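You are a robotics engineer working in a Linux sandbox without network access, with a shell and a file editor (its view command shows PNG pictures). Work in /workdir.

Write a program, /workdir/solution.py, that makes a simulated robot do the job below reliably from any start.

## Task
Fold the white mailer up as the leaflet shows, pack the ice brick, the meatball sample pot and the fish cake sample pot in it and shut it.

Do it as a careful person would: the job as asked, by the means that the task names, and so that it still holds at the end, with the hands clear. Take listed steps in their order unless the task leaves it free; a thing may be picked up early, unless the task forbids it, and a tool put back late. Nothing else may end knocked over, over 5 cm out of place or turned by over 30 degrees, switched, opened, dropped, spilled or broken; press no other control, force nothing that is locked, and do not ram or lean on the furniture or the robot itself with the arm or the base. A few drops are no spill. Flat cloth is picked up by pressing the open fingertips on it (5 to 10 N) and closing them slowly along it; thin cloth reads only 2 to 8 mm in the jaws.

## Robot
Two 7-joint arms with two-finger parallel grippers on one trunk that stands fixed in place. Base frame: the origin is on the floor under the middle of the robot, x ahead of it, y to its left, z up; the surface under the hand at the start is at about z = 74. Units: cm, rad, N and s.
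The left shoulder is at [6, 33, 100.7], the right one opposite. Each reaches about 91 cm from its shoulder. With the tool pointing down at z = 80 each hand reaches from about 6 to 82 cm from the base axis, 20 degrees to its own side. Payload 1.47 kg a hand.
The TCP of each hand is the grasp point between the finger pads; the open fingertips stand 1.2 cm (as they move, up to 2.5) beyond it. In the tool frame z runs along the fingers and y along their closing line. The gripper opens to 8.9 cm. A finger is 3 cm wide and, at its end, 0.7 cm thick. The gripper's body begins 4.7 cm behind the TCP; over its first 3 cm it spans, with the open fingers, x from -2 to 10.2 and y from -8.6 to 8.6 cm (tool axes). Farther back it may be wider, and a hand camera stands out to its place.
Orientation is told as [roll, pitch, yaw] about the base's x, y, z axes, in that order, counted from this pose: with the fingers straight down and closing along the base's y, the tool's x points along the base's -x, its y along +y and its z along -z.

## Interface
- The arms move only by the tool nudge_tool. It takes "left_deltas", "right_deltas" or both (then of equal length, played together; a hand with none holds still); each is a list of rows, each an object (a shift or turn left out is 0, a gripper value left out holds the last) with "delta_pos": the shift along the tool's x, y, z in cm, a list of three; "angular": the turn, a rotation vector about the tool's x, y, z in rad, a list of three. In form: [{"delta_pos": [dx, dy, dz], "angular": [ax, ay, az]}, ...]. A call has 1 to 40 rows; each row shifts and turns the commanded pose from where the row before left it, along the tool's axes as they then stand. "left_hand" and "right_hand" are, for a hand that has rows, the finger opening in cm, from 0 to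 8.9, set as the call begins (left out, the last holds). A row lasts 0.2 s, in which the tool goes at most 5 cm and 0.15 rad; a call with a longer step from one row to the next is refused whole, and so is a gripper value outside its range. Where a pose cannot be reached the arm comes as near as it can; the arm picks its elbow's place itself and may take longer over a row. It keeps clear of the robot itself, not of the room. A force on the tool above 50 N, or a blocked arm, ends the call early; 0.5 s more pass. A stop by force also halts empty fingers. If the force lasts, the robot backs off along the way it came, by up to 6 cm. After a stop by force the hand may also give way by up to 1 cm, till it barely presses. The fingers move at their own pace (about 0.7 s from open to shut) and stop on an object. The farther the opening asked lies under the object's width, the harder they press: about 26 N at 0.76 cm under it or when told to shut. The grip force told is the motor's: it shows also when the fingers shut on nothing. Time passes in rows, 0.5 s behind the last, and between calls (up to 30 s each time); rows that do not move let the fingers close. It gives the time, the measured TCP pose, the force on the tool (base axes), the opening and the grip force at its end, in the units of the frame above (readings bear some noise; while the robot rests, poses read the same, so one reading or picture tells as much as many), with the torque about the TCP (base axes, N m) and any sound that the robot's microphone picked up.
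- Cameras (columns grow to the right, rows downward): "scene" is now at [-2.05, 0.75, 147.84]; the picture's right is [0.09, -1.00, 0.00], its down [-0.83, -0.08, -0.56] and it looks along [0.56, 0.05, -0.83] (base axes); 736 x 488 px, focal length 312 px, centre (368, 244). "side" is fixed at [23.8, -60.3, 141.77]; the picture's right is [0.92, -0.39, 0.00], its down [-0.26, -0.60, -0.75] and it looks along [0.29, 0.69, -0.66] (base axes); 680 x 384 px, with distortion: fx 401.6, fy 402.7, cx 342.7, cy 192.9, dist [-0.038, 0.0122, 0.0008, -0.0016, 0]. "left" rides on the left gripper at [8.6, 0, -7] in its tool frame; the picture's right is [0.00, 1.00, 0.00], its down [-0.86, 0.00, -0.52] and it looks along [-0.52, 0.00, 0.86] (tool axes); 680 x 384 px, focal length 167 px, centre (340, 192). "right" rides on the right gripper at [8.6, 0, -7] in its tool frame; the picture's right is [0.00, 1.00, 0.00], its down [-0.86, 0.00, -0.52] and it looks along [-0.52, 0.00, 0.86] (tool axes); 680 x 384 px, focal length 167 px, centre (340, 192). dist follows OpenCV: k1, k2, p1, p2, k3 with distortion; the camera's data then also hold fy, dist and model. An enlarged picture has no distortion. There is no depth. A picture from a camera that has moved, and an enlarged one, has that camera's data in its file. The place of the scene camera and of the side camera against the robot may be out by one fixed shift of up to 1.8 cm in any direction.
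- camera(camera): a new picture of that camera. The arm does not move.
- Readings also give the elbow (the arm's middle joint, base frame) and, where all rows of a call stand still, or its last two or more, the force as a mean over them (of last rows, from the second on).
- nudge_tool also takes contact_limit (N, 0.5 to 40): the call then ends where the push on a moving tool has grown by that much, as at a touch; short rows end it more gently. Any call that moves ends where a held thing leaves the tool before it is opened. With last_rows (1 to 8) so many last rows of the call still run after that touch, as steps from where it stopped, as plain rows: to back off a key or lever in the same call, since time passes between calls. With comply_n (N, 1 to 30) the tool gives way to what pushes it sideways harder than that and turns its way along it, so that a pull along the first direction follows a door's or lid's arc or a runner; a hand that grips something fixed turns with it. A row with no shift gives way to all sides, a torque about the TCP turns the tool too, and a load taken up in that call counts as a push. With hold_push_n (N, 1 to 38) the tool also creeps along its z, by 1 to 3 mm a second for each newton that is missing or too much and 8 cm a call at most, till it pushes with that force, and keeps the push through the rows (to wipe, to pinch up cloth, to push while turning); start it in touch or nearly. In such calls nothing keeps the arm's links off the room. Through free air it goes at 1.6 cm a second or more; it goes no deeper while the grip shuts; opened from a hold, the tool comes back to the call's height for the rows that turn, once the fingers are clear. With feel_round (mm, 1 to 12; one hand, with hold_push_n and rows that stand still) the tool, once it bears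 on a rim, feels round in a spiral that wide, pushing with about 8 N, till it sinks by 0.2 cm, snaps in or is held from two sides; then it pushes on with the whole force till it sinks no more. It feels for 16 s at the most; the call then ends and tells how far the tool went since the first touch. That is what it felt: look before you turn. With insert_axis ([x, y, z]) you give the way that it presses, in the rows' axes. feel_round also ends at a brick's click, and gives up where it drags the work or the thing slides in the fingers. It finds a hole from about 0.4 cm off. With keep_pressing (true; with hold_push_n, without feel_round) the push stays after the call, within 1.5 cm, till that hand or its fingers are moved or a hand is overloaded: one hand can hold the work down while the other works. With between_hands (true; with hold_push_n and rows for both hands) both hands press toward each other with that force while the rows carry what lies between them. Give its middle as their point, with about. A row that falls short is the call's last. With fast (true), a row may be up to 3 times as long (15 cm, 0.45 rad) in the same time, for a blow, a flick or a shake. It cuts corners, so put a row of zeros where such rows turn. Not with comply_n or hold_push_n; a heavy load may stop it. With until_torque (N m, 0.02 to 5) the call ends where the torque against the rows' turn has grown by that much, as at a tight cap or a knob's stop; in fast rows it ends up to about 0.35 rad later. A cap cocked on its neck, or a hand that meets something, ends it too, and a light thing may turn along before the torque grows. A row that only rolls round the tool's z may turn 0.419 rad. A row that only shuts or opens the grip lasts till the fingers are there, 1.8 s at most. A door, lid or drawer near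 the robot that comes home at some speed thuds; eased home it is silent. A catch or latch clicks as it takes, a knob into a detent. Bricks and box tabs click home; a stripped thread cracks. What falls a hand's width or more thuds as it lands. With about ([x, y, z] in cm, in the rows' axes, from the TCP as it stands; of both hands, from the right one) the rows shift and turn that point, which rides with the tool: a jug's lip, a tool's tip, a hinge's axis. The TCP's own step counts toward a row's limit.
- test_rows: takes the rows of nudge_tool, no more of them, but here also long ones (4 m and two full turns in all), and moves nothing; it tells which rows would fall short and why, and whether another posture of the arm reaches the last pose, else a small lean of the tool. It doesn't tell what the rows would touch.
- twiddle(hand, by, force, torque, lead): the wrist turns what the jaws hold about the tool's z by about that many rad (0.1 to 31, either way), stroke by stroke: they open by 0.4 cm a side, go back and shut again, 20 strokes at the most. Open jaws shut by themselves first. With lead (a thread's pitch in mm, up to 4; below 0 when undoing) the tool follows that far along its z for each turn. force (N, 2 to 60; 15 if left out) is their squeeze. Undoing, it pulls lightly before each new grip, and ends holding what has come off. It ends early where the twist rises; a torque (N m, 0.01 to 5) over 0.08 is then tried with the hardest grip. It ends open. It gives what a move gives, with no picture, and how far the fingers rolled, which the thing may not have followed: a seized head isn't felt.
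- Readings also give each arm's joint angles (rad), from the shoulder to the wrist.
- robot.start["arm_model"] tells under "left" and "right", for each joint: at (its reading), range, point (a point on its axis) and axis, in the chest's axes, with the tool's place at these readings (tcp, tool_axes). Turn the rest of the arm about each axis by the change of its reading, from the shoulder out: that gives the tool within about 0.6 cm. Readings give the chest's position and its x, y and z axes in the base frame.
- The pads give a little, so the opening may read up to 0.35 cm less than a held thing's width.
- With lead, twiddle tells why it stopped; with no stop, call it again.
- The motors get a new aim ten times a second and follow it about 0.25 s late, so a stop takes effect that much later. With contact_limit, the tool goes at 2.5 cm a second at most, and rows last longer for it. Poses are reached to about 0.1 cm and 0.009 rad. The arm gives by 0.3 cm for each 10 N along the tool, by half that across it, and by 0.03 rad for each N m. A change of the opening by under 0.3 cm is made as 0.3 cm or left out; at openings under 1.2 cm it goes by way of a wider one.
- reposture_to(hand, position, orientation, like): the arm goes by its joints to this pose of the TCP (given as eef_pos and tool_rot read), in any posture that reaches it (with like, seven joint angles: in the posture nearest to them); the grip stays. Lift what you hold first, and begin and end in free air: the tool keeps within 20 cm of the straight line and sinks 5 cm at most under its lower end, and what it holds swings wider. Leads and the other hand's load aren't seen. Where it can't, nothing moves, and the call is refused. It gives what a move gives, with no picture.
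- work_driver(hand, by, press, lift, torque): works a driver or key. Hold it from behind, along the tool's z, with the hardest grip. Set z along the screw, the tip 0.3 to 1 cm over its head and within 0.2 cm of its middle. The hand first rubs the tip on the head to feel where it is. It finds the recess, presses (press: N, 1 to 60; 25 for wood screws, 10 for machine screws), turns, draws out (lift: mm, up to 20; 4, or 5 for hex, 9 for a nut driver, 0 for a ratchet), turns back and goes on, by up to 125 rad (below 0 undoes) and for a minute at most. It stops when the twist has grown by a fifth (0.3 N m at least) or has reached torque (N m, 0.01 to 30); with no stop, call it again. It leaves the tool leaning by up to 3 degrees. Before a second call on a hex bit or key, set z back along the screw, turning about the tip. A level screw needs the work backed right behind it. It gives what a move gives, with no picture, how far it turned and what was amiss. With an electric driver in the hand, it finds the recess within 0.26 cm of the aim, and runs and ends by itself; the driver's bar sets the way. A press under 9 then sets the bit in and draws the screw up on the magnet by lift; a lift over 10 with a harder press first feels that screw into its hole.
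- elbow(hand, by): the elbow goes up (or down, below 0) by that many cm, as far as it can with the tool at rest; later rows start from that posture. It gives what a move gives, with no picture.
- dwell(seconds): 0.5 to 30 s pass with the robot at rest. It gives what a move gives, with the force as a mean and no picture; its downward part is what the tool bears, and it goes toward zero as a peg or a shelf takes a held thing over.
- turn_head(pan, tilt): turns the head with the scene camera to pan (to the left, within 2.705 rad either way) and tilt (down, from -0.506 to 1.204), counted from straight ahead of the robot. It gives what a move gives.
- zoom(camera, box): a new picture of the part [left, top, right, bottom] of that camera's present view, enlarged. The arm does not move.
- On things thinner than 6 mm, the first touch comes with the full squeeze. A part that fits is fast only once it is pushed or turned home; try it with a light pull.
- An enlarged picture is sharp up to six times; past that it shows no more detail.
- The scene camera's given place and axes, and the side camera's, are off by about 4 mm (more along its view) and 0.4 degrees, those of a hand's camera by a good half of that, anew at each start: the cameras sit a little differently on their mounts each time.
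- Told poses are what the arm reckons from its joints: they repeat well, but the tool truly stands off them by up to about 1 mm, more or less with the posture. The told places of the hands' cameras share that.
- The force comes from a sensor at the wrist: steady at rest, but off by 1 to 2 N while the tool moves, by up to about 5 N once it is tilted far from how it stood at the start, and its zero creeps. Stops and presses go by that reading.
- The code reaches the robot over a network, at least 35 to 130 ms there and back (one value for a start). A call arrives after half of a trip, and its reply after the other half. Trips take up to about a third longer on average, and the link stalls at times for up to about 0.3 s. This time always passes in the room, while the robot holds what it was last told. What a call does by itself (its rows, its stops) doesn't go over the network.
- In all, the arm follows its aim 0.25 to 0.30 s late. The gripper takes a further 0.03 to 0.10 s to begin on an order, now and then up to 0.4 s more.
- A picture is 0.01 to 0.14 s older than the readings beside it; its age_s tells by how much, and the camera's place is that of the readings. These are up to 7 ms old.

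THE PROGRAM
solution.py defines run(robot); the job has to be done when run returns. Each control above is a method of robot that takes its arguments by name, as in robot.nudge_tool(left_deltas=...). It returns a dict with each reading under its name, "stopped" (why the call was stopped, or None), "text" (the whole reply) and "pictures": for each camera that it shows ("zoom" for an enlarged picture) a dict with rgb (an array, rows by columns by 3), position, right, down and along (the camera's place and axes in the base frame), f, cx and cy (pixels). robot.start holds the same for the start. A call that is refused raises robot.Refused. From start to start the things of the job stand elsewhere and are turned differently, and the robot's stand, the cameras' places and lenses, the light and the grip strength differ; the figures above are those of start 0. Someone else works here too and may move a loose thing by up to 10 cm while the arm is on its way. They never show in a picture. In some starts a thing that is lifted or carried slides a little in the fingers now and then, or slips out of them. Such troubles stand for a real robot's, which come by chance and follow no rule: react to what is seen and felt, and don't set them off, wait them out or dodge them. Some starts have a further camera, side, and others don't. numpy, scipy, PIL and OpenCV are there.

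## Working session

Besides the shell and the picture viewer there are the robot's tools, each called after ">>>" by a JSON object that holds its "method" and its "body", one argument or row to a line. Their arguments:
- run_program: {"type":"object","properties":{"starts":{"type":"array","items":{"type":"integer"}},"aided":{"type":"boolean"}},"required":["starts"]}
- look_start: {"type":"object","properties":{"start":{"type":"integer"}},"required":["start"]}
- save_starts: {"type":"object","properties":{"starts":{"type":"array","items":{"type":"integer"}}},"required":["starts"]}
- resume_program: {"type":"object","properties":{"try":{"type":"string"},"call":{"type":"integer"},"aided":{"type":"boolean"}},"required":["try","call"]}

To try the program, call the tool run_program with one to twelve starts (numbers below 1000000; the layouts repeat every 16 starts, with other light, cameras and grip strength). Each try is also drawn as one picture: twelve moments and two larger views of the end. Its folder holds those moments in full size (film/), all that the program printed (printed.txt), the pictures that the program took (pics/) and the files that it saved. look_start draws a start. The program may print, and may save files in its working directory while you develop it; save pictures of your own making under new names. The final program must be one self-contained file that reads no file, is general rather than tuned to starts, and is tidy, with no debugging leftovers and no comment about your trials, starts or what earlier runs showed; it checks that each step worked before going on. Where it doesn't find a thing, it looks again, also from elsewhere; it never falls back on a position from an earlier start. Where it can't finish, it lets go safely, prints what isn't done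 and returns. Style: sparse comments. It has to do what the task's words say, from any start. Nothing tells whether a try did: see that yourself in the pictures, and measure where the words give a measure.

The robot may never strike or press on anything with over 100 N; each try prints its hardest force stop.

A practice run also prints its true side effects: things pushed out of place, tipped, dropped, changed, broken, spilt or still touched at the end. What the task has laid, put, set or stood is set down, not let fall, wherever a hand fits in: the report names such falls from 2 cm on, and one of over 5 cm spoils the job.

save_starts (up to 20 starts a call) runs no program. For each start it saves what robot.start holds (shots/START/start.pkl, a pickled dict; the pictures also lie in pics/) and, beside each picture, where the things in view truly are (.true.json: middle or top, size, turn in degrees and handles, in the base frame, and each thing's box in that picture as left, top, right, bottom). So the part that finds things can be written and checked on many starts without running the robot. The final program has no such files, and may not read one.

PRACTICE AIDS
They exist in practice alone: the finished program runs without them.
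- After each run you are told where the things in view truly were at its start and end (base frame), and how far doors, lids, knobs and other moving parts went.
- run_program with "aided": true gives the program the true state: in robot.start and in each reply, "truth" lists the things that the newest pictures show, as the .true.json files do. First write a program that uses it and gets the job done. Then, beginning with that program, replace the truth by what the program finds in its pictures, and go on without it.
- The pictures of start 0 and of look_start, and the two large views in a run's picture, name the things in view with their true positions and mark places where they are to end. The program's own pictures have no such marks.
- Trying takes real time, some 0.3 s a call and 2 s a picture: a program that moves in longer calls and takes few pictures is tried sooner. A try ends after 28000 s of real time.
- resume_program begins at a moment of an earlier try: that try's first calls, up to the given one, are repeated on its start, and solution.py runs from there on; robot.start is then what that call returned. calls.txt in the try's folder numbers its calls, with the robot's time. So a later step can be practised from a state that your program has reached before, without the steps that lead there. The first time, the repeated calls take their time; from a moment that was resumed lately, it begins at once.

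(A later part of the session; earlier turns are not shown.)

>>> {"method": "run_program", "body": {
  "starts": [108,109,110,111,112,113,114,115,122],
  "aided": false
}}

```text
start 108: the program ran to its end; ended at 853 s after 499 calls; force stops 0; side effects: none; picture: runs/081_start108/film.png
truly, at the start (base frame, cm): white mailer middle [44.2, 3.7, 74.1], turned -1.0 degrees; ice brick middle [48.2, -25.8, 75.0], turned -89.0 degrees; white mailer inside top [44.2, 4.1, 74.3], turned -1.0 degrees; meatball sample pot middle [48.3, 36.9, 75.1], turned -32.0 degrees; fish cake sample pot middle [33.8, 36.5, 75.1], turned 129.0 degrees; white mailer front wall middle [44.1, -4.1, 74.1], turned to 0.0 degrees (shut 90.0, open 0.0); white mailer right front ear middle [55.3, -4.1, 74.1], turned to -0.0 degrees (shut 90.0, open 0.0); white mailer tuck flap middle [44.4, 26.4, 74.1], turned to -0.0 degrees (shut 90.0, open 0.0); white mailer left front ear middle [32.8, -3.8, 74.1], turned to -0.0 degrees (shut 90.0, open 0.0); white mailer right outer wall middle [56.2, 3.5, 74.1], turned to -0.0 degrees (shut 90.0, open 0.0); white mailer left outer wall middle [32.2, 3.8, 74.1], turned to -0.0 degrees (shut 90.0, open 0.0); white mailer right lid wing middle [54.5, 19.1, 74.1], turned to 0.0 degrees (shut 90.0, open 0.0); white mailer right wall top middle [59.1, 3.5, 74.1], turned to -0.0 degrees (shut 90.0, open 0.0); white mailer lid middle [44.3, 19.1, 74.1], turned to -0.0 degrees (shut 90.0, open 0.0); white mailer back wall middle [44.2, 11.5, 74.1], turned to -0.0 degrees (shut 90.0, open 0.0); white mailer left wall top middle [29.2, 3.9, 74.1], turned to -0.0 degrees (shut 90.0, open 0.0)
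truly, at the end (base frame, cm): white mailer middle [46.2, 0.3, 74.1], turned 87.0 degrees; ice brick middle [45.5, -3.8, 75.3], turned -93.0 degrees; white mailer inside top [45.8, 0.3, 74.3], turned 87.0 degrees; meatball sample pot middle [43.7, 2.3, 75.4], turned -33.0 degrees; fish cake sample pot middle [47.8, 4.5, 75.4], turned 126.0 degrees; white mailer right wall top middle [46.6, 9.3, 79.5], turned to 87.5 degrees (shut 90.0, open 0.0); white mailer left wall top middle [45.7, -8.7, 79.5], turned to 88.7 degrees (shut 90.0, open 0.0); white mailer right back ear middle [43.8, 9.4, 76.6], turned to 89.4 degrees (shut 90.0, open 0.0); white mailer right outer wall middle [46.6, 9.6, 76.8], turned to 89.5 degrees (shut 90.0, open 0.0); white mailer left outer wall middle [45.7, -9.1, 76.8], turned to 89.5 degrees (shut 90.0, open 0.0); white mailer left back ear middle [42.9, -8.6, 76.6], turned to 89.4 degrees (shut 90.0, open 0.0); white mailer right inner wall middle [46.6, 8.9, 76.9], turned to 91.7 degrees (shut 90.0, open 0.0); white mailer right lid wing middle [46.5, 8.4, 77.3], turned to 91.8 degrees (shut 90.0, open 0.0); white mailer left inner wall middle [45.7, -8.4, 76.9], turned to 90.5 degrees (shut 90.0, open 0.0); white mailer left lid wing middle [45.7, -7.7, 77.3], turned to 97.4 degrees (shut 90.0, open 0.0); white mailer left front ear middle [48.7, -8.9, 76.7], turned to 89.5 degrees (shut 90.0, open 0.0)
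truly, parts that move: white mailer front wall turns from 90 (shut) to 0 (open) degrees: 0 at the start, 0 to 129 on the way, 89.1 at the end; white mailer right front ear turns from 90 (shut) to 0 (open) degrees: -0 at the start, -0.1 to 154.5 on the way, 89.4 at the end; white mailer tuck flap turns from 90 (shut) to 0 (open) degrees: -0 at the start, -0 to 126.2 on the way, 88.3 at the end; white mailer left front ear turns from 90 (shut) to 0 (open) degrees: -0 at the start, -0 to 155 on the way, 89.5 at the end; white mailer right outer wall turns from 90 (shut) to 0 (open) degrees: -0 at the start, -0 to 90.5 on the way, 89.5 at the end; white mailer left outer wall turns from 90 (shut) to 0 (open) degrees: -0 at the start, -0 to 90.5 on the way, 89.5 at the end; white mailer right lid wing turns from 90 (shut) to 0 (open) degrees: 0 at the start, 0 to 158.8 on the way, 91.8 at the end; white mailer right wall top turns from 90 (shut) to 0 (open) degrees: -0 at the start, -0 to 99.4 on the way, 87.5 at the end
The mailer is folded, packed and shut.

start 109: the program ran to its end; ended at 859 s after 484 calls; force stops 0; side effects: none; picture: runs/081_start109/film.png
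truly, at the start (base frame, cm): white mailer middle [57.7, -10.3, 74.1], turned -21.0 degrees; ice brick middle [58.3, -39.4, 75.0], turned 16.0 degrees; white mailer inside top [57.8, -9.9, 74.3], turned -21.0 degrees; meatball sample pot middle [46.0, 18.8, 75.1], turned -147.0 degrees; fish cake sample pot middle [55.9, 20.4, 75.1], turned -178.0 degrees; white mailer left front ear middle [44.5, -13.6, 74.1], turned to -0.0 degrees (shut 90.0, open 0.0); white mailer front wall middle [54.9, -17.6, 74.1], turned to 0.0 degrees (shut 90.0, open 0.0); white mailer left outer wall middle [46.4, -6.1, 74.1], turned to -0.0 degrees (shut 90.0, open 0.0); white mailer left wall top middle [43.6, -5.1, 74.1], turned to -0.0 degrees (shut 90.0, open 0.0); white mailer left lid wing middle [53.7, 7.8, 74.1], turned to 0.0 degrees (shut 90.0, open 0.0); white mailer left inner wall middle [40.9, -4.0, 74.1], turned to -0.0 degrees (shut 90.0, open 0.0); white mailer left back ear middle [49.8, 0.8, 74.1], turned to 0.0 degrees (shut 90.0, open 0.0); white mailer right front ear middle [65.5, -21.4, 74.1], turned to -0.0 degrees (shut 90.0, open 0.0); white mailer tuck flap middle [65.6, 11.0, 74.1], turned to -0.0 degrees (shut 90.0, open 0.0); white mailer lid middle [63.1, 4.1, 74.1], turned to -0.0 degrees (shut 90.0, open 0.0); white mailer back wall middle [60.4, -3.0, 74.1], turned to -0.0 degrees (shut 90.0, open 0.0)
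truly, at the end (base frame, cm): white mailer middle [47.9, 0.1, 74.1], turned 87.0 degrees; ice brick middle [47.5, -4.0, 75.3], turned 87.0 degrees; white mailer inside top [47.5, 0.2, 74.3], turned 87.0 degrees; meatball sample pot middle [45.3, 2.2, 75.4], turned -105.0 degrees; fish cake sample pot middle [49.5, 4.2, 75.4], turned 180.0 degrees; white mailer right wall top middle [48.4, 9.1, 79.5], turned to 88.6 degrees (shut 90.0, open 0.0); white mailer left wall top middle [47.5, -8.9, 79.5], turned to 90.1 degrees (shut 90.0, open 0.0); white mailer right back ear middle [45.5, 9.3, 76.6], turned to 89.4 degrees (shut 90.0, open 0.0); white mailer left back ear middle [44.6, -8.7, 76.6], turned to 89.4 degrees (shut 90.0, open 0.0); white mailer right outer wall middle [48.4, 9.5, 76.8], turned to 89.5 degrees (shut 90.0, open 0.0); white mailer left outer wall middle [47.5, -9.2, 76.8], turned to 89.5 degrees (shut 90.0, open 0.0); white mailer right inner wall middle [48.4, 8.8, 76.9], turned to 90.6 degrees (shut 90.0, open 0.0); white mailer right lid wing middle [48.3, 8.2, 77.3], turned to 93.0 degrees (shut 90.0, open 0.0); white mailer left inner wall middle [47.5, -8.5, 76.9], turned to 89.2 degrees (shut 90.0, open 0.0); white mailer left lid wing middle [47.5, -7.8, 77.4], turned to 96.4 degrees (shut 90.0, open 0.0); white mailer left front ear middle [50.4, -9.0, 76.7], turned to 89.4 degrees (shut 90.0, open 0.0)
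truly, parts that move: white mailer left front ear turns from 90 (shut) to 0 (open) degrees: -0 at the start, -0 to 153.3 on the way, 89.4 at the end; white mailer front wall turns from 90 (shut) to 0 (open) degrees: 0 at the start, 0 to 128.4 on the way, 89.1 at the end; white mailer left outer wall turns from 90 (shut) to 0 (open) degrees: -0 at the start, -0 to 90.5 on the way, 89.5 at the end; white mailer left wall top turns from 90 (shut) to 0 (open) degrees: -0 at the start, -0 to 98.6 on the way, 90.1 at the end; white mailer left lid wing turns from 90 (shut) to 0 (open) degrees: 0 at the start, -0.6 to 162.3 on the way, 96.4 at the end; white mailer left inner wall turns from 90 (shut) to 0 (open) degrees: -0 at the start, -0 to 109.5 on the way, 89.2 at the end; white mailer left back ear turns from 90 (shut) to 0 (open) degrees: 0 at the start, -20 to 160.2 on the way, 89.4 at the end; white mailer right front ear turns from 90 (shut) to 0 (open) degrees: -0 at the start, -0.1 to 152.9 on the way, 89.4 at the end
The mailer is folded, packed and shut.

start 110: the program ran to its end; ended at 883 s after 505 calls; force stops 0; side effects: none; picture: runs/081_start110/film.png
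truly, at the start (base frame, cm): white mailer middle [41.3, 1.4, 74.1], turned -90.0 degrees; ice brick middle [39.3, -34.6, 75.0], turned 115.0 degrees; white mailer inside top [41.7, 1.4, 74.3], turned -90.0 degrees; meatball sample pot middle [49.0, 31.0, 75.1], turned 112.0 degrees; fish cake sample pot middle [29.4, 22.3, 75.1], turned -35.0 degrees; white mailer left inner wall middle [41.3, 19.3, 74.1], turned to -0.0 degrees (shut 90.0, open 0.0); white mailer left wall top middle [41.3, 16.4, 74.1], turned to -0.0 degrees (shut 90.0, open 0.0); white mailer left outer wall middle [41.3, 13.4, 74.1], turned to -0.0 degrees (shut 90.0, open 0.0); white mailer left back ear middle [49.0, 12.6, 74.1], turned to 0.0 degrees (shut 90.0, open 0.0); white mailer left front ear middle [33.7, 12.7, 74.1], turned to -0.0 degrees (shut 90.0, open 0.0); white mailer right wall top middle [41.3, -13.6, 74.1], turned to -0.0 degrees (shut 90.0, open 0.0); white mailer right inner wall middle [41.3, -16.5, 74.1], turned to 0.0 degrees (shut 90.0, open 0.0); white mailer right outer wall middle [41.3, -10.6, 74.1], turned to -0.0 degrees (shut 90.0, open 0.0); white mailer right back ear middle [48.9, -9.8, 74.1], turned to 0.0 degrees (shut 90.0, open 0.0); white mailer right front ear middle [33.6, -9.8, 74.1], turned to -0.0 degrees (shut 90.0, open 0.0); white mailer left lid wing middle [56.8, 11.5, 74.1], turned to 0.0 degrees (shut 90.0, open 0.0)
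truly, at the end (base frame, cm): white mailer middle [45.1, 0.0, 74.1], turned 88.0 degrees; ice brick middle [44.5, -4.1, 75.3], turned 89.0 degrees; white mailer inside top [44.7, 0.1, 74.3], turned 88.0 degrees; meatball sample pot middle [42.7, 2.1, 75.4], turned 112.0 degrees; fish cake sample pot middle [46.7, 4.3, 75.4], turned -36.0 degrees; white mailer left wall top middle [44.9, -9.0, 79.4], turned to 90.9 degrees (shut 90.0, open 0.0); white mailer right wall top middle [45.4, 9.1, 79.5], turned to 88.5 degrees (shut 90.0, open 0.0); white mailer right back ear middle [42.5, 9.1, 76.6], turned to 89.4 degrees (shut 90.0, open 0.0); white mailer left outer wall middle [44.9, -9.3, 76.8], turned to 89.5 degrees (shut 90.0, open 0.0); white mailer left back ear middle [42.0, -8.9, 76.6], turned to 89.4 degrees (shut 90.0, open 0.0); white mailer right outer wall middle [45.4, 9.4, 76.8], turned to 89.5 degrees (shut 90.0, open 0.0); white mailer left inner wall middle [44.9, -8.6, 76.9], turned to 88.3 degrees (shut 90.0, open 0.0); white mailer right inner wall middle [45.4, 8.7, 76.9], turned to 90.7 degrees (shut 90.0, open 0.0); white mailer right lid wing middle [45.3, 8.2, 77.3], turned to 91.5 degrees (shut 90.0, open 0.0); white mailer left lid wing middle [44.8, -7.9, 77.3], turned to 96.3 degrees (shut 90.0, open 0.0); white mailer left front ear middle [47.8, -9.1, 76.7], turned to 89.5 degrees (shut 90.0, open 0.0)
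truly, parts that move: white mailer left inner wall turns from 90 (shut) to 0 (open) degrees: -0 at the start, -0 to 108.7 on the way, 88.3 at the end; white mailer left wall top turns from 90 (shut) to 0 (open) degrees: -0 at the start, -0 to 99.1 on the way, 90.9 at the end; white mailer left outer wall turns from 90 (shut) to 0 (open) degrees: -0 at the start, -0 to 90.5 on the way, 89.5 at the end; white mailer left back ear turns from 90 (shut) to 0 (open) degrees: 0 at the start, -26.1 to 157.2 on the way, 89.4 at the end; white mailer left front ear turns from 90 (shut) to 0 (open) degrees: -0 at the start, -0.3 to 153.4 on the way, 89.5 at the end; white mailer right wall top turns from 90 (shut) to 0 (open) degrees: -0 at the start, -0 to 99.4 on the way, 88.5 at the end; white mailer right inner wall turns from 90 (shut) to 0 (open) degrees: 0 at the start, 0 to 108.5 on the way, 90.7 at the end; white mailer right outer wall turns from 90 (shut) to 0 (open) degrees: -0 at the start, -0 to 90.5 on the way, 89.5 at the end
The mailer is folded, packed and shut.

start 111: the program ran to its end; ended at 863 s after 492 calls; force stops 0; side effects: none; picture: runs/081_start111/film.png
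truly, at the start (base frame, cm): white mailer middle [60.1, 4.2, 74.1], turned 62.0 degrees; ice brick middle [55.9, -28.0, 75.0], turned -68.0 degrees; white mailer inside top [59.7, 4.4, 74.3], turned 62.0 degrees; meatball sample pot middle [60.4, 32.4, 75.1], turned 102.0 degrees; fish cake sample pot middle [39.5, 31.7, 75.1], turned 82.0 degrees; white mailer right lid wing middle [51.2, 20.5, 74.1], turned to 0.0 degrees (shut 90.0, open 0.0); white mailer right back ear middle [58.7, 17.7, 74.1], turned to 0.0 degrees (shut 90.0, open 0.0); white mailer tuck flap middle [40.1, 15.0, 74.1], turned to -0.0 degrees (shut 90.0, open 0.0); white mailer lid middle [46.5, 11.5, 74.1], turned to -0.0 degrees (shut 90.0, open 0.0); white mailer right inner wall middle [68.6, 20.0, 74.1], turned to 0.0 degrees (shut 90.0, open 0.0); white mailer right wall top middle [67.2, 17.4, 74.1], turned to -0.0 degrees (shut 90.0, open 0.0); white mailer left lid wing middle [41.6, 2.7, 74.1], turned to 0.0 degrees (shut 90.0, open 0.0); white mailer left back ear middle [48.0, -2.0, 74.1], turned to 0.0 degrees (shut 90.0, open 0.0); white mailer right outer wall middle [65.8, 14.8, 74.1], turned to -0.0 degrees (shut 90.0, open 0.0); white mailer left inner wall middle [51.6, -11.5, 74.1], turned to -0.0 degrees (shut 90.0, open 0.0); white mailer back wall middle [53.2, 7.9, 74.1], turned to -0.0 degrees (shut 90.0, open 0.0)
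truly, at the end (base frame, cm): white mailer middle [46.1, -0.2, 74.1], turned 88.0 degrees; ice brick middle [45.6, -4.5, 75.3], turned -91.0 degrees; white mailer inside top [45.7, -0.2, 74.3], turned 88.0 degrees; meatball sample pot middle [43.5, 1.8, 75.4], turned 145.0 degrees; fish cake sample pot middle [47.6, 3.8, 75.4], turned 79.0 degrees; white mailer left wall top middle [45.7, -9.2, 79.4], turned to 92.5 degrees (shut 90.0, open 0.0); white mailer right wall top middle [46.4, 8.8, 79.4], turned to 91.4 degrees (shut 90.0, open 0.0); white mailer left outer wall middle [45.7, -9.6, 76.8], turned to 89.5 degrees (shut 90.0, open 0.0); white mailer left back ear middle [42.9, -9.1, 76.6], turned to 89.4 degrees (shut 90.0, open 0.0); white mailer right back ear middle [43.6, 8.9, 76.6], turned to 89.4 degrees (shut 90.0, open 0.0); white mailer right outer wall middle [46.4, 9.1, 76.8], turned to 89.5 degrees (shut 90.0, open 0.0); white mailer left inner wall middle [45.7, -8.8, 76.9], turned to 86.8 degrees (shut 90.0, open 0.0); white mailer left lid wing middle [45.7, -8.2, 77.3], turned to 95.3 degrees (shut 90.0, open 0.0); white mailer right inner wall middle [46.4, 8.4, 76.9], turned to 87.9 degrees (shut 90.0, open 0.0); white mailer right lid wing middle [46.4, 7.9, 77.3], turned to 93.4 degrees (shut 90.0, open 0.0); white mailer left front ear middle [48.7, -9.3, 76.7], turned to 89.4 degrees (shut 90.0, open 0.0)
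truly, parts that move: white mailer right lid wing turns from 90 (shut) to 0 (open) degrees: 0 at the start, 0 to 157.8 on the way, 93.4 at the end; white mailer right back ear turns from 90 (shut) to 0 (open) degrees: 0 at the start, -26 to 158.4 on the way, 89.4 at the end; white mailer tuck flap turns from 90 (shut) to 0 (open) degrees: -0 at the start, -0.1 to 124.9 on the way, 88.3 at the end; white mailer lid turns from 90 (shut) to 0 (open) degrees: -0 at the start, -0.9 to 91.2 on the way, 91.2 at the end; white mailer right inner wall turns from 90 (shut) to 0 (open) degrees: 0 at the start, 0 to 108.1 on the way, 87.9 at the end; white mailer right wall top turns from 90 (shut) to 0 (open) degrees: -0 at the start, -0 to 99.3 on the way, 91.4 at the end; white mailer left lid wing turns from 90 (shut) to 0 (open) degrees: 0 at the start, -0.6 to 160.3 on the way, 95.3 at the end; white mailer left back ear turns from 90 (shut) to 0 (open) degrees: 0 at the start, -26 to 159.1 on the way, 89.4 at the end
The mailer is folded, packed and shut.

start 112: the program ran to its end; ended at 879 s after 489 calls; force stops 0; side effects: none; picture: runs/081_start112/film.png
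truly, at the start (base frame, cm): white mailer middle [52.0, 7.2, 74.1], turned 99.0 degrees; ice brick middle [47.2, -28.3, 75.0], turned 64.0 degrees; white mailer inside top [51.6, 7.1, 74.3], turned 99.0 degrees; meatball sample pot middle [39.6, 48.1, 75.1], turned -134.0 degrees; fish cake sample pot middle [42.9, 34.2, 75.1], turned 141.0 degrees; white mailer right inner wall middle [49.3, 24.9, 74.1], turned to 0.0 degrees (shut 90.0, open 0.0); white mailer right wall top middle [49.8, 22.0, 74.1], turned to -0.0 degrees (shut 90.0, open 0.0); white mailer right outer wall middle [50.2, 19.0, 74.1], turned to -0.0 degrees (shut 90.0, open 0.0); white mailer right front ear middle [57.9, 19.4, 74.1], turned to -0.0 degrees (shut 90.0, open 0.0); white mailer right back ear middle [42.8, 17.1, 74.1], turned to 0.0 degrees (shut 90.0, open 0.0); white mailer left lid wing middle [38.2, -5.2, 74.1], turned to 0.0 degrees (shut 90.0, open 0.0); white mailer left back ear middle [46.2, -5.1, 74.1], turned to 0.0 degrees (shut 90.0, open 0.0); white mailer lid middle [36.8, 4.8, 74.1], turned to -0.0 degrees (shut 90.0, open 0.0); white mailer back wall middle [44.3, 6.0, 74.1], turned to -0.0 degrees (shut 90.0, open 0.0); white mailer right lid wing middle [35.2, 14.8, 74.1], turned to 0.0 degrees (shut 90.0, open 0.0); white mailer tuck flap middle [29.6, 3.7, 74.1], turned to -0.0 degrees (shut 90.0, open 0.0)
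truly, at the end (base frame, cm): white mailer middle [46.1, -0.1, 74.1], turned 89.0 degrees; ice brick middle [45.4, -4.2, 75.3], turned 90.0 degrees; white mailer inside top [45.7, -0.1, 74.3], turned 89.0 degrees; meatball sample pot middle [43.5, 1.9, 75.4], turned -165.0 degrees; fish cake sample pot middle [47.5, 4.1, 75.4], turned 140.0 degrees; white mailer left wall top middle [46.0, -9.1, 79.5], turned to 89.1 degrees (shut 90.0, open 0.0); white mailer right wall top middle [46.2, 9.0, 79.5], turned to 88.7 degrees (shut 90.0, open 0.0); white mailer left back ear middle [43.1, -9.0, 76.6], turned to 89.4 degrees (shut 90.0, open 0.0); white mailer right back ear middle [43.4, 9.0, 76.6], turned to 89.4 degrees (shut 90.0, open 0.0); white mailer left outer wall middle [46.0, -9.4, 76.8], turned to 89.5 degrees (shut 90.0, open 0.0); white mailer right outer wall middle [46.2, 9.3, 76.8], turned to 89.5 degrees (shut 90.0, open 0.0); white mailer left inner wall middle [46.0, -8.7, 76.9], turned to 90.2 degrees (shut 90.0, open 0.0); white mailer right inner wall middle [46.2, 8.6, 76.9], turned to 90.5 degrees (shut 90.0, open 0.0); white mailer left lid wing middle [45.9, -8.0, 77.3], turned to 97.9 degrees (shut 90.0, open 0.0); white mailer right lid wing middle [46.2, 8.0, 77.3], turned to 94.7 degrees (shut 90.0, open 0.0); white mailer left front ear middle [48.9, -9.1, 76.7], turned to 89.5 degrees (shut 90.0, open 0.0)
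truly, parts that move: white mailer right inner wall turns from 90 (shut) to 0 (open) degrees: 0 at the start, 0 to 108.5 on the way, 90.5 at the end; white mailer right wall top turns from 90 (shut) to 0 (open) degrees: -0 at the start, -0 to 99.2 on the way, 88.7 at the end; white mailer right outer wall turns from 90 (shut) to 0 (open) degrees: -0 at the start, -0 to 90.5 on the way, 89.5 at the end; white mailer right front ear turns from 90 (shut) to 0 (open) degrees: -0 at the start, -0 to 154.7 on the way, 89.4 at the end; white mailer right back ear turns from 90 (shut) to 0 (open) degrees: 0 at the start, -27.8 to 159.8 on the way, 89.4 at the end; white mailer left lid wing turns from 90 (shut) to 0 (open) degrees: 0 at the start, -0.5 to 164.6 on the way, 97.9 at the end; white mailer left back ear turns from 90 (shut) to 0 (open) degrees: 0 at the start, -27.8 to 159.1 on the way, 89.4 at the end; white mailer lid turns from 90 (shut) to 0 (open) degrees: -0 at the start, -0.6 to 91.2 on the way, 91.2 at the end
The mailer is folded, packed and shut.

start 113: the program ran to its end; ended at 887 s after 497 calls; force stops 0; side effects: none; picture: runs/081_start113/film.png
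truly, at the start (base frame, cm): white mailer middle [64.6, 7.7, 74.1], turned 136.0 degrees; ice brick middle [64.8, -22.5, 75.0], turned 145.0 degrees; white mailer inside top [64.3, 7.4, 74.3], turned 136.0 degrees; meatball sample pot middle [61.4, 36.9, 75.1], turned 132.0 degrees; fish cake sample pot middle [57.6, 28.7, 75.1], turned 109.0 degrees; white mailer tuck flap middle [48.8, -8.7, 74.1], turned to -0.0 degrees (shut 90.0, open 0.0); white mailer lid middle [53.9, -3.4, 74.1], turned to -0.0 degrees (shut 90.0, open 0.0); white mailer right lid wing middle [46.6, 3.5, 74.1], turned to 0.0 degrees (shut 90.0, open 0.0); white mailer left lid wing middle [61.1, -10.5, 74.1], turned to 0.0 degrees (shut 90.0, open 0.0); white mailer back wall middle [59.2, 2.1, 74.1], turned to -0.0 degrees (shut 90.0, open 0.0); white mailer right back ear middle [51.2, 10.0, 74.1], turned to 0.0 degrees (shut 90.0, open 0.0); white mailer right inner wall middle [51.7, 20.1, 74.1], turned to 0.0 degrees (shut 90.0, open 0.0); white mailer right wall top middle [53.8, 18.1, 74.1], turned to -0.0 degrees (shut 90.0, open 0.0); white mailer left back ear middle [67.4, -5.6, 74.1], turned to 0.0 degrees (shut 90.0, open 0.0); white mailer right outer wall middle [56.0, 16.0, 74.1], turned to -0.0 degrees (shut 90.0, open 0.0); white mailer right front ear middle [61.8, 21.0, 74.1], turned to -0.0 degrees (shut 90.0, open 0.0)
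truly, at the end (base frame, cm): white mailer middle [52.8, 0.2, 74.1], turned 87.0 degrees; ice brick middle [52.2, -4.0, 75.3], turned 87.0 degrees; white mailer inside top [52.4, 0.2, 74.3], turned 87.0 degrees; meatball sample pot middle [50.5, 2.1, 75.4], turned 99.0 degrees; fish cake sample pot middle [54.5, 4.3, 75.4], turned 107.0 degrees; white mailer left wall top middle [52.4, -8.9, 79.4], turned to 91.7 degrees (shut 90.0, open 0.0); white mailer right wall top middle [53.3, 9.2, 79.5], turned to 88.2 degrees (shut 90.0, open 0.0); white mailer right back ear middle [50.4, 9.3, 76.6], turned to 89.5 degrees (shut 90.0, open 0.0); white mailer left back ear middle [49.5, -8.7, 76.6], turned to 89.4 degrees (shut 90.0, open 0.0); white mailer left outer wall middle [52.4, -9.2, 76.8], turned to 89.5 degrees (shut 90.0, open 0.0); white mailer right outer wall middle [53.3, 9.5, 76.8], turned to 89.5 degrees (shut 90.0, open 0.0); white mailer right inner wall middle [53.2, 8.8, 76.9], turned to 91.0 degrees (shut 90.0, open 0.0); white mailer left inner wall middle [52.4, -8.5, 76.9], turned to 87.5 degrees (shut 90.0, open 0.0); white mailer right lid wing middle [53.2, 8.2, 77.4], turned to 93.5 degrees (shut 90.0, open 0.0); white mailer left lid wing middle [52.4, -7.8, 77.4], turned to 96.4 degrees (shut 90.0, open 0.0); white mailer left front ear middle [55.3, -9.0, 76.7], turned to 89.4 degrees (shut 90.0, open 0.0)
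truly, parts that move: white mailer tuck flap turns from 90 (shut) to 0 (open) degrees: -0 at the start, -0.2 to 124.3 on the way, 88.9 at the end; white mailer lid turns from 90 (shut) to 0 (open) degrees: -0 at the start, -0.7 to 90.7 on the way, 90.7 at the end; white mailer right lid wing turns from 90 (shut) to 0 (open) degrees: 0 at the start, 0 to 157.6 on the way, 93.5 at the end; white mailer left lid wing turns from 90 (shut) to 0 (open) degrees: 0 at the start, 0 to 162 on the way, 96.4 at the end; white mailer back wall turns from 90 (shut) to 0 (open) degrees: -0 at the start, -0 to 146.8 on the way, 91.4 at the end; white mailer right back ear turns from 90 (shut) to 0 (open) degrees: 0 at the start, -25.1 to 162.1 on the way, 89.5 at the end; white mailer right inner wall turns from 90 (shut) to 0 (open) degrees: 0 at the start, 0 to 110 on the way, 91 at the end; white mailer right wall top turns from 90 (shut) to 0 (open) degrees: -0 at the start, -0 to 99.1 on the way, 88.2 at the end
The mailer is folded, packed and shut.

start 114: the program ran to its end; ended at 859 s after 490 calls; force stops 0; side effects: none; picture: runs/081_start114/film.png
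truly, at the start (base frame, cm): white mailer middle [58.2, 0.4, 74.1], turned -33.0 degrees; ice brick middle [46.6, -21.0, 75.0], turned -139.0 degrees; white mailer inside top [58.5, 0.8, 74.3], turned -33.0 degrees; meatball sample pot middle [57.7, 32.4, 75.1], turned 135.0 degrees; fish cake sample pot middle [39.6, 27.7, 75.1], turned -141.0 degrees; white mailer front wall middle [54.0, -6.1, 74.1], turned to 0.0 degrees (shut 90.0, open 0.0); white mailer left front ear middle [44.7, 0.2, 74.1], turned to -0.0 degrees (shut 90.0, open 0.0); white mailer left outer wall middle [48.2, 7.0, 74.1], turned to -0.0 degrees (shut 90.0, open 0.0); white mailer right front ear middle [63.4, -12.1, 74.1], turned to -0.0 degrees (shut 90.0, open 0.0); white mailer left wall top middle [45.7, 8.7, 74.1], turned to -0.0 degrees (shut 90.0, open 0.0); white mailer left inner wall middle [43.3, 10.3, 74.1], turned to -0.0 degrees (shut 90.0, open 0.0); white mailer left back ear middle [53.1, 13.0, 74.1], turned to 0.0 degrees (shut 90.0, open 0.0); white mailer right outer wall middle [68.3, -6.2, 74.1], turned to -0.0 degrees (shut 90.0, open 0.0); white mailer back wall middle [62.6, 7.0, 74.1], turned to -0.0 degrees (shut 90.0, open 0.0); white mailer left lid wing middle [58.4, 19.0, 74.1], turned to 0.0 degrees (shut 90.0, open 0.0); white mailer right wall top middle [70.8, -7.8, 74.1], turned to -0.0 degrees (shut 90.0, open 0.0)
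truly, at the end (base frame, cm): white mailer middle [46.3, -0.1, 74.1], turned 89.0 degrees; ice brick middle [45.8, -4.3, 75.3], turned -91.0 degrees; white mailer inside top [45.9, 0.0, 74.3], turned 89.0 degrees; meatball sample pot middle [43.8, 1.9, 75.4], turned 178.0 degrees; fish cake sample pot middle [47.8, 4.1, 75.4], turned -142.0 degrees; white mailer left wall top middle [46.1, -9.1, 79.4], turned to 93.9 degrees (shut 90.0, open 0.0); white mailer right wall top middle [46.5, 9.0, 79.5], turned to 90.0 degrees (shut 90.0, open 0.0); white mailer left back ear middle [43.2, -9.0, 76.6], turned to 89.4 degrees (shut 90.0, open 0.0); white mailer left outer wall middle [46.1, -9.4, 76.8], turned to 89.5 degrees (shut 90.0, open 0.0); white mailer right back ear middle [43.7, 9.0, 76.6], turned to 89.4 degrees (shut 90.0, open 0.0); white mailer right outer wall middle [46.5, 9.3, 76.8], turned to 89.5 degrees (shut 90.0, open 0.0); white mailer left inner wall middle [46.1, -8.7, 76.8], turned to 85.3 degrees (shut 90.0, open 0.0); white mailer left lid wing middle [46.1, -8.1, 77.3], turned to 94.9 degrees (shut 90.0, open 0.0); white mailer right inner wall middle [46.5, 8.6, 76.9], turned to 89.3 degrees (shut 90.0, open 0.0); white mailer right lid wing middle [46.5, 8.1, 77.3], turned to 90.9 degrees (shut 90.0, open 0.0); white mailer left front ear middle [49.1, -9.1, 76.7], turned to 89.4 degrees (shut 90.0, open 0.0)
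truly, parts that move: white mailer front wall turns from 90 (shut) to 0 (open) degrees: 0 at the start, 0 to 130.2 on the way, 89.1 at the end; white mailer left front ear turns from 90 (shut) to 0 (open) degrees: -0 at the start, -0 to 155.9 on the way, 89.4 at the end; white mailer left outer wall turns from 90 (shut) to 0 (open) degrees: -0 at the start, -0 to 90.5 on the way, 89.5 at the end; white mailer right front ear turns from 90 (shut) to 0 (open) degrees: -0 at the start, -0.1 to 156.4 on the way, 89.4 at the end; white mailer left wall top turns from 90 (shut) to 0 (open) degrees: -0 at the start, -0 to 98.9 on the way, 93.9 at the end; white mailer left inner wall turns from 90 (shut) to 0 (open) degrees: -0 at the start, -0 to 108 on the way, 85.3 at the end; white mailer left back ear turns from 90 (shut) to 0 (open) degrees: 0 at the start, -20.1 to 154.6 on the way, 89.4 at the end; white mailer right outer wall turns from 90 (shut) to 0 (open) degrees: -0 at the start, -0 to 90.5 on the way, 89.5 at the end
The mailer is folded, packed and shut.

start 115: the program ran to its end; ended at 931 s after 527 calls; force stops 0; side effects: none; picture: runs/081_start115/film.png
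truly, at the start (base frame, cm): white mailer middle [38.8, -4.6, 74.1], turned -67.0 degrees; ice brick middle [39.5, -27.9, 75.0], turned -95.0 degrees; white mailer inside top [39.2, -4.5, 74.3], turned -67.0 degrees; meatball sample pot middle [60.1, 22.6, 75.1], turned -88.0 degrees; fish cake sample pot middle [47.7, 18.6, 75.1], turned -61.0 degrees; white mailer right wall top middle [44.7, -18.4, 74.1], turned to -0.0 degrees (shut 90.0, open 0.0); white mailer right inner wall middle [45.9, -21.1, 74.1], turned to 0.0 degrees (shut 90.0, open 0.0); white mailer right outer wall middle [43.6, -15.7, 74.1], turned to -0.0 degrees (shut 90.0, open 0.0); white mailer right front ear middle [36.2, -18.0, 74.1], turned to -0.0 degrees (shut 90.0, open 0.0); white mailer left back ear middle [41.4, 8.7, 74.1], turned to 0.0 degrees (shut 90.0, open 0.0); white mailer left lid wing middle [49.1, 10.8, 74.1], turned to 0.0 degrees (shut 90.0, open 0.0); white mailer left inner wall middle [31.8, 11.8, 74.1], turned to -0.0 degrees (shut 90.0, open 0.0); white mailer right back ear middle [50.3, -11.9, 74.1], turned to 0.0 degrees (shut 90.0, open 0.0); white mailer left wall top middle [32.9, 9.1, 74.1], turned to -0.0 degrees (shut 90.0, open 0.0); white mailer left outer wall middle [34.1, 6.4, 74.1], turned to -0.0 degrees (shut 90.0, open 0.0); white mailer front wall middle [31.7, -7.7, 74.1], turned to 0.0 degrees (shut 90.0, open 0.0)
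truly, at the end (base frame, cm): white mailer middle [45.2, 0.6, 74.1], turned 91.0 degrees; ice brick middle [44.5, -2.5, 75.3], turned -88.0 degrees; white mailer inside top [44.8, 0.6, 74.3], turned 91.0 degrees; meatball sample pot middle [42.8, 2.5, 75.4], turned -73.0 degrees; fish cake sample pot middle [46.6, 4.9, 75.4], turned -60.0 degrees; white mailer right wall top middle [45.0, 9.7, 79.5], turned to 89.0 degrees (shut 90.0, open 0.0); white mailer left wall top middle [45.3, -8.4, 79.4], turned to 94.9 degrees (shut 90.0, open 0.0); white mailer right outer wall middle [45.0, 10.0, 76.8], turned to 89.5 degrees (shut 90.0, open 0.0); white mailer right back ear middle [42.1, 9.6, 76.6], turned to 89.4 degrees (shut 90.0, open 0.0); white mailer right inner wall middle [45.0, 9.3, 76.9], turned to 90.2 degrees (shut 90.0, open 0.0); white mailer right lid wing middle [44.9, 8.8, 77.3], turned to 91.5 degrees (shut 90.0, open 0.0); white mailer right front ear middle [47.9, 9.7, 76.7], turned to 89.4 degrees (shut 90.0, open 0.0); white mailer left back ear middle [42.5, -8.4, 76.6], turned to 89.4 degrees (shut 90.0, open 0.0); white mailer left outer wall middle [45.3, -8.7, 76.8], turned to 89.5 degrees (shut 90.0, open 0.0); white mailer left inner wall middle [45.3, -8.0, 76.8], turned to 84.3 degrees (shut 90.0, open 0.0); white mailer left lid wing middle [45.3, -7.4, 77.3], turned to 96.4 degrees (shut 90.0, open 0.0)
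truly, parts that move: white mailer right wall top turns from 90 (shut) to 0 (open) degrees: -0 at the start, -0 to 99.5 on the way, 89 at the end; white mailer right inner wall turns from 90 (shut) to 0 (open) degrees: 0 at the start, 0 to 107.2 on the way, 90.2 at the end; white mailer right outer wall turns from 90 (shut) to 0 (open) degrees: -0 at the start, -0 to 90.5 on the way, 89.5 at the end; white mailer right front ear turns from 90 (shut) to 0 (open) degrees: -0 at the start, -0.3 to 154.8 on the way, 89.4 at the end; white mailer left back ear turns from 90 (shut) to 0 (open) degrees: 0 at the start, -24.8 to 156.9 on the way, 89.4 at the end; white mailer left lid wing turns from 90 (shut) to 0 (open) degrees: 0 at the start, -0.7 to 162.2 on the way, 96.4 at the end; white mailer left inner wall turns from 90 (shut) to 0 (open) degrees: -0 at the start, -0 to 108.4 on the way, 84.3 at the end; white mailer right back ear turns from 90 (shut) to 0 (open) degrees: 0 at the start, -24.8 to 156.4 on the way, 89.4 at the end
The mailer is folded, packed and shut.

start 122: the program ran to its end; ended at 903 s after 531 calls; force stops 0; side effects: none; picture: runs/081_start122/film.png
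truly, at the start (base frame, cm): white mailer middle [40.2, -2.8, 74.1], turned -133.0 degrees; ice brick middle [35.4, -23.4, 75.0], turned -9.0 degrees; white mailer inside top [40.5, -3.1, 74.3], turned -133.0 degrees; meatball sample pot middle [44.2, 28.1, 75.1], turned 123.0 degrees; fish cake sample pot middle [36.1, 31.9, 75.1], turned 161.0 degrees; white mailer left front ear middle [42.3, 10.6, 74.1], turned to -0.0 degrees (shut 90.0, open 0.0); white mailer right lid wing middle [44.7, -20.8, 74.1], turned to 0.0 degrees (shut 90.0, open 0.0); white mailer right back ear middle [38.2, -16.2, 74.1], turned to 0.0 degrees (shut 90.0, open 0.0); white mailer back wall middle [45.9, -8.2, 74.1], turned to -0.0 degrees (shut 90.0, open 0.0); white mailer lid middle [51.5, -13.4, 74.1], turned to -0.0 degrees (shut 90.0, open 0.0); white mailer left inner wall middle [52.5, 10.2, 74.1], turned to -0.0 degrees (shut 90.0, open 0.0); white mailer left wall top middle [50.5, 8.1, 74.1], turned to -0.0 degrees (shut 90.0, open 0.0); white mailer right outer wall middle [32.0, -11.6, 74.1], turned to -0.0 degrees (shut 90.0, open 0.0); white mailer left outer wall middle [48.4, 5.9, 74.1], turned to -0.0 degrees (shut 90.0, open 0.0); white mailer tuck flap middle [56.8, -18.3, 74.1], turned to -0.0 degrees (shut 90.0, open 0.0); white mailer right wall top middle [30.0, -13.8, 74.1], turned to -0.0 degrees (shut 90.0, open 0.0)
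truly, at the end (base frame, cm): white mailer middle [45.5, 0.1, 74.1], turned 89.0 degrees; ice brick middle [44.7, -4.2, 75.3], turned -90.0 degrees; white mailer inside top [45.1, 0.1, 74.3], turned 89.0 degrees; meatball sample pot middle [43.1, 1.9, 75.4], turned 123.0 degrees; fish cake sample pot middle [47.1, 4.2, 75.4], turned 160.0 degrees; white mailer left wall top middle [45.3, -8.9, 79.5], turned to 90.4 degrees (shut 90.0, open 0.0); white mailer right wall top middle [45.7, 9.1, 79.5], turned to 88.7 degrees (shut 90.0, open 0.0); white mailer right back ear middle [42.8, 9.1, 76.6], turned to 89.4 degrees (shut 90.0, open 0.0); white mailer left outer wall middle [45.3, -9.3, 76.8], turned to 89.5 degrees (shut 90.0, open 0.0); white mailer left back ear middle [42.4, -8.9, 76.6], turned to 89.4 degrees (shut 90.0, open 0.0); white mailer right outer wall middle [45.7, 9.4, 76.8], turned to 89.5 degrees (shut 90.0, open 0.0); white mailer right inner wall middle [45.6, 8.7, 76.9], turned to 90.5 degrees (shut 90.0, open 0.0); white mailer left inner wall middle [45.3, -8.6, 76.9], turned to 88.8 degrees (shut 90.0, open 0.0); white mailer right lid wing middle [45.6, 8.1, 77.3], turned to 94.5 degrees (shut 90.0, open 0.0); white mailer left lid wing middle [45.3, -7.9, 77.3], turned to 97.1 degrees (shut 90.0, open 0.0); white mailer left front ear middle [48.2, -9.0, 76.7], turned to 89.4 degrees (shut 90.0, open 0.0)
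truly, parts that move: white mailer left front ear turns from 90 (shut) to 0 (open) degrees: -0 at the start, -0.3 to 152.7 on the way, 89.4 at the end; white mailer right lid wing turns from 90 (shut) to 0 (open) degrees: 0 at the start, 0 to 159 on the way, 94.5 at the end; white mailer right back ear turns from 90 (shut) to 0 (open) degrees: 0 at the start, -26.1 to 155.4 on the way, 89.4 at the end; white mailer back wall turns from 90 (shut) to 0 (open) degrees: -0 at the start, -0 to 147.1 on the way, 91.2 at the end; white mailer lid turns from 90 (shut) to 0 (open) degrees: -0 at the start, -0.4 to 91.5 on the way, 91.4 at the end; white mailer left inner wall turns from 90 (shut) to 0 (open) degrees: -0 at the start, -0 to 108.4 on the way, 88.8 at the end; white mailer left wall top turns from 90 (shut) to 0 (open) degrees: -0 at the start, -0 to 99.1 on the way, 90.4 at the end; white mailer right outer wall turns from 90 (shut) to 0 (open) degrees: -0 at the start, -0 to 90.5 on the way, 89.5 at the end
The mailer is folded, packed and shut.
```

```bash
cd /workdir && ls runs/081_start115/film; cat dev/mv.py; sed -n 355,440p runs/081_start115/calls.txt | awk '{printf "%s:%s:%s ", $1,$2,$4}'; echo; for d in runs/08[01]_*; do echo -n "$d "; grep -c . $d/printed.txt; done | tr '\n' ' '
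```

```text
00_0s.png
01_31s.png
02_66s.png
03_108s.png
04_156s.png
05_226s.png
06_315s.png
07_438s.png
08_603s.png
09_706s.png
10_829s.png
11_931s.png
import re,sys,glob,numpy as np,pickle
for d in sorted(glob.glob('/workdir/runs/'+sys.argv[1])):
    last={};out=[]
    for l in open(d+'/log.txt'):
        m=re.match(r'.. (\d+) spot (\w+) +\(array\(\[(.*?)\]',l)
        if m:
            p=np.array(m.group(3).split(','),float);k=m.group(2)
            if k in last and last[k] is not None and np.linalg.norm(p-last[k])>2 and abs(p[1])>9: out.append((m.group(1),k,(p-last[k]).round().tolist()))
            last[k]=p
        m=re.match(r'park (\w{3,4})\w* .*\[(.*)\]',l)
        if m: last[m.group(1)]=np.array(m.group(2).split(),float)[:2]
        if 'left the tool' in l and 'STOP' in l: out.append(l.split()[0]+' slip')
    for L in pickle.load(open(d+'/looks.pkl','rb')):
        t=L['truth'].get('white mailer')
        if t and np.linalg.norm(L['before'][0][:2]-t['centre'][:2])>2: out.append((L['calls'][0],'mailer',(t['centre'][:2]-L['before'][0][:2]).round().tolist()))
    print(d[14:],out)
355:648.3:nudge_tool 356:650.1:nudge_tool 357:654.3:nudge_tool 358:655.4:nudge_tool 359:656.8:nudge_tool 360:657.6:nudge_tool 361:658.9:nudge_tool 362:660.1:nudge_tool 363:661.3:nudge_tool 364:662.5:nudge_tool 365:663.8:nudge_tool 366:665.4:nudge_tool 367:666.5:nudge_tool 368:667.5:nudge_tool 369:669.5:nudge_tool 370:669.6:zoom 371:669.7:zoom 372:669.9:zoom 373:671.0:nudge_tool 374:672.8:nudge_tool 375:672.9:zoom 376:673.0:zoom 377:673.1:zoom 378:675.3:nudge_tool 379:675.4:camera 380:676.4:nudge_tool 381:679.0:nudge_tool 382:681.1:nudge_tool 383:684.7:nudge_tool 384:685.8:nudge_tool 385:687.3:nudge_tool 386:688.1:nudge_tool 387:689.7:nudge_tool 388:690.7:nudge_tool 389:691.9:nudge_tool 390:694.2:nudge_tool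 391:694.4:zoom 392:694.5:zoom 393:694.7:zoom 394:695.8:nudge_tool 395:697.6:nudge_tool 396:697.7:zoom 397:697.8:zoom 398:697.9:zoom 399:700.4:nudge_tool 400:700.4:camera 401:701.5:nudge_tool 402:704.1:nudge_tool 403:706.2:nudge_tool 404:710.0:nudge_tool 405:711.0:nudge_tool 406:712.5:nudge_tool 407:713.3:nudge_tool 408:714.5:nudge_tool 409:716.1:nudge_tool 410:717.2:nudge_tool 411:718.2:nudge_tool 412:720.2:nudge_tool 413:720.3:zoom 414:720.5:zoom 415:720.6:zoom 416:721.9:nudge_tool 417:724.5:nudge_tool 418:724.6:zoom 419:724.7:zoom 420:724.8:zoom 421:731.5:nudge_tool 422:733.2:nudge_tool 423:735.0:nudge_tool 424:735.8:nudge_tool 425:735.9:zoom 426:736.0:zoom 427:738.4:nudge_tool 428:739.4:nudge_tool 429:743.9:nudge_tool 430:752.5:dwell 431:755.1:nudge_tool 432:757.3:nudge_tool 433:759.4:nudge_tool 434:759.5:zoom 435:759.6:zoom 436:765.6:nudge_tool 437:766.9:nudge_tool 438:771.5:nudge_tool 439:780.1:dwell 440:784.7:nudge_tool 
runs/080_start100 1 runs/080_start101 1 runs/080_start102 1 runs/080_start103 1 runs/080_start104 1 runs/080_start105 1 runs/080_start106 2 runs/080_start107 1 runs/081_start108 1 runs/081_start109 1 runs/081_start110 1 runs/081_start111 1 runs/081_start112 1 runs/081_start113 1 runs/081_start114 1 runs/081_start115 1 runs/081_start122 1 
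```

```bash
cd /workdir && cat > dev/ends.py <<'E'
import sys,glob
from PIL import Image,ImageDraw
ds=sorted(glob.glob('/workdir/runs/'+sys.argv[1]));T=[]
for d in ds:
    fs=sorted(glob.glob(d+'/pics/*_zoom.png'),key=lambda s:int(s.split('/')[-1].split('_')[0]))[-3:]
    row=Image.new('RGB',(520,146))
    for i,f in enumerate(fs[:2]):
        im=Image.open(f);im.thumbnail((260,146));row.paste(im,(260*i,0))
    ImageDraw.Draw(row).text((2,2),d.split('/')[-1],fill='yellow');T.append(row)
o=Image.new('RGB',(520*3,146*((len(T)+2)//3)))
for i,t in enumerate(T):o.paste(t,(520*(i%3),146*(i//3)))
o.save('/tmp/a.png')
E
python3 dev/ends.py '081_*'
```

```text
(no output)
```

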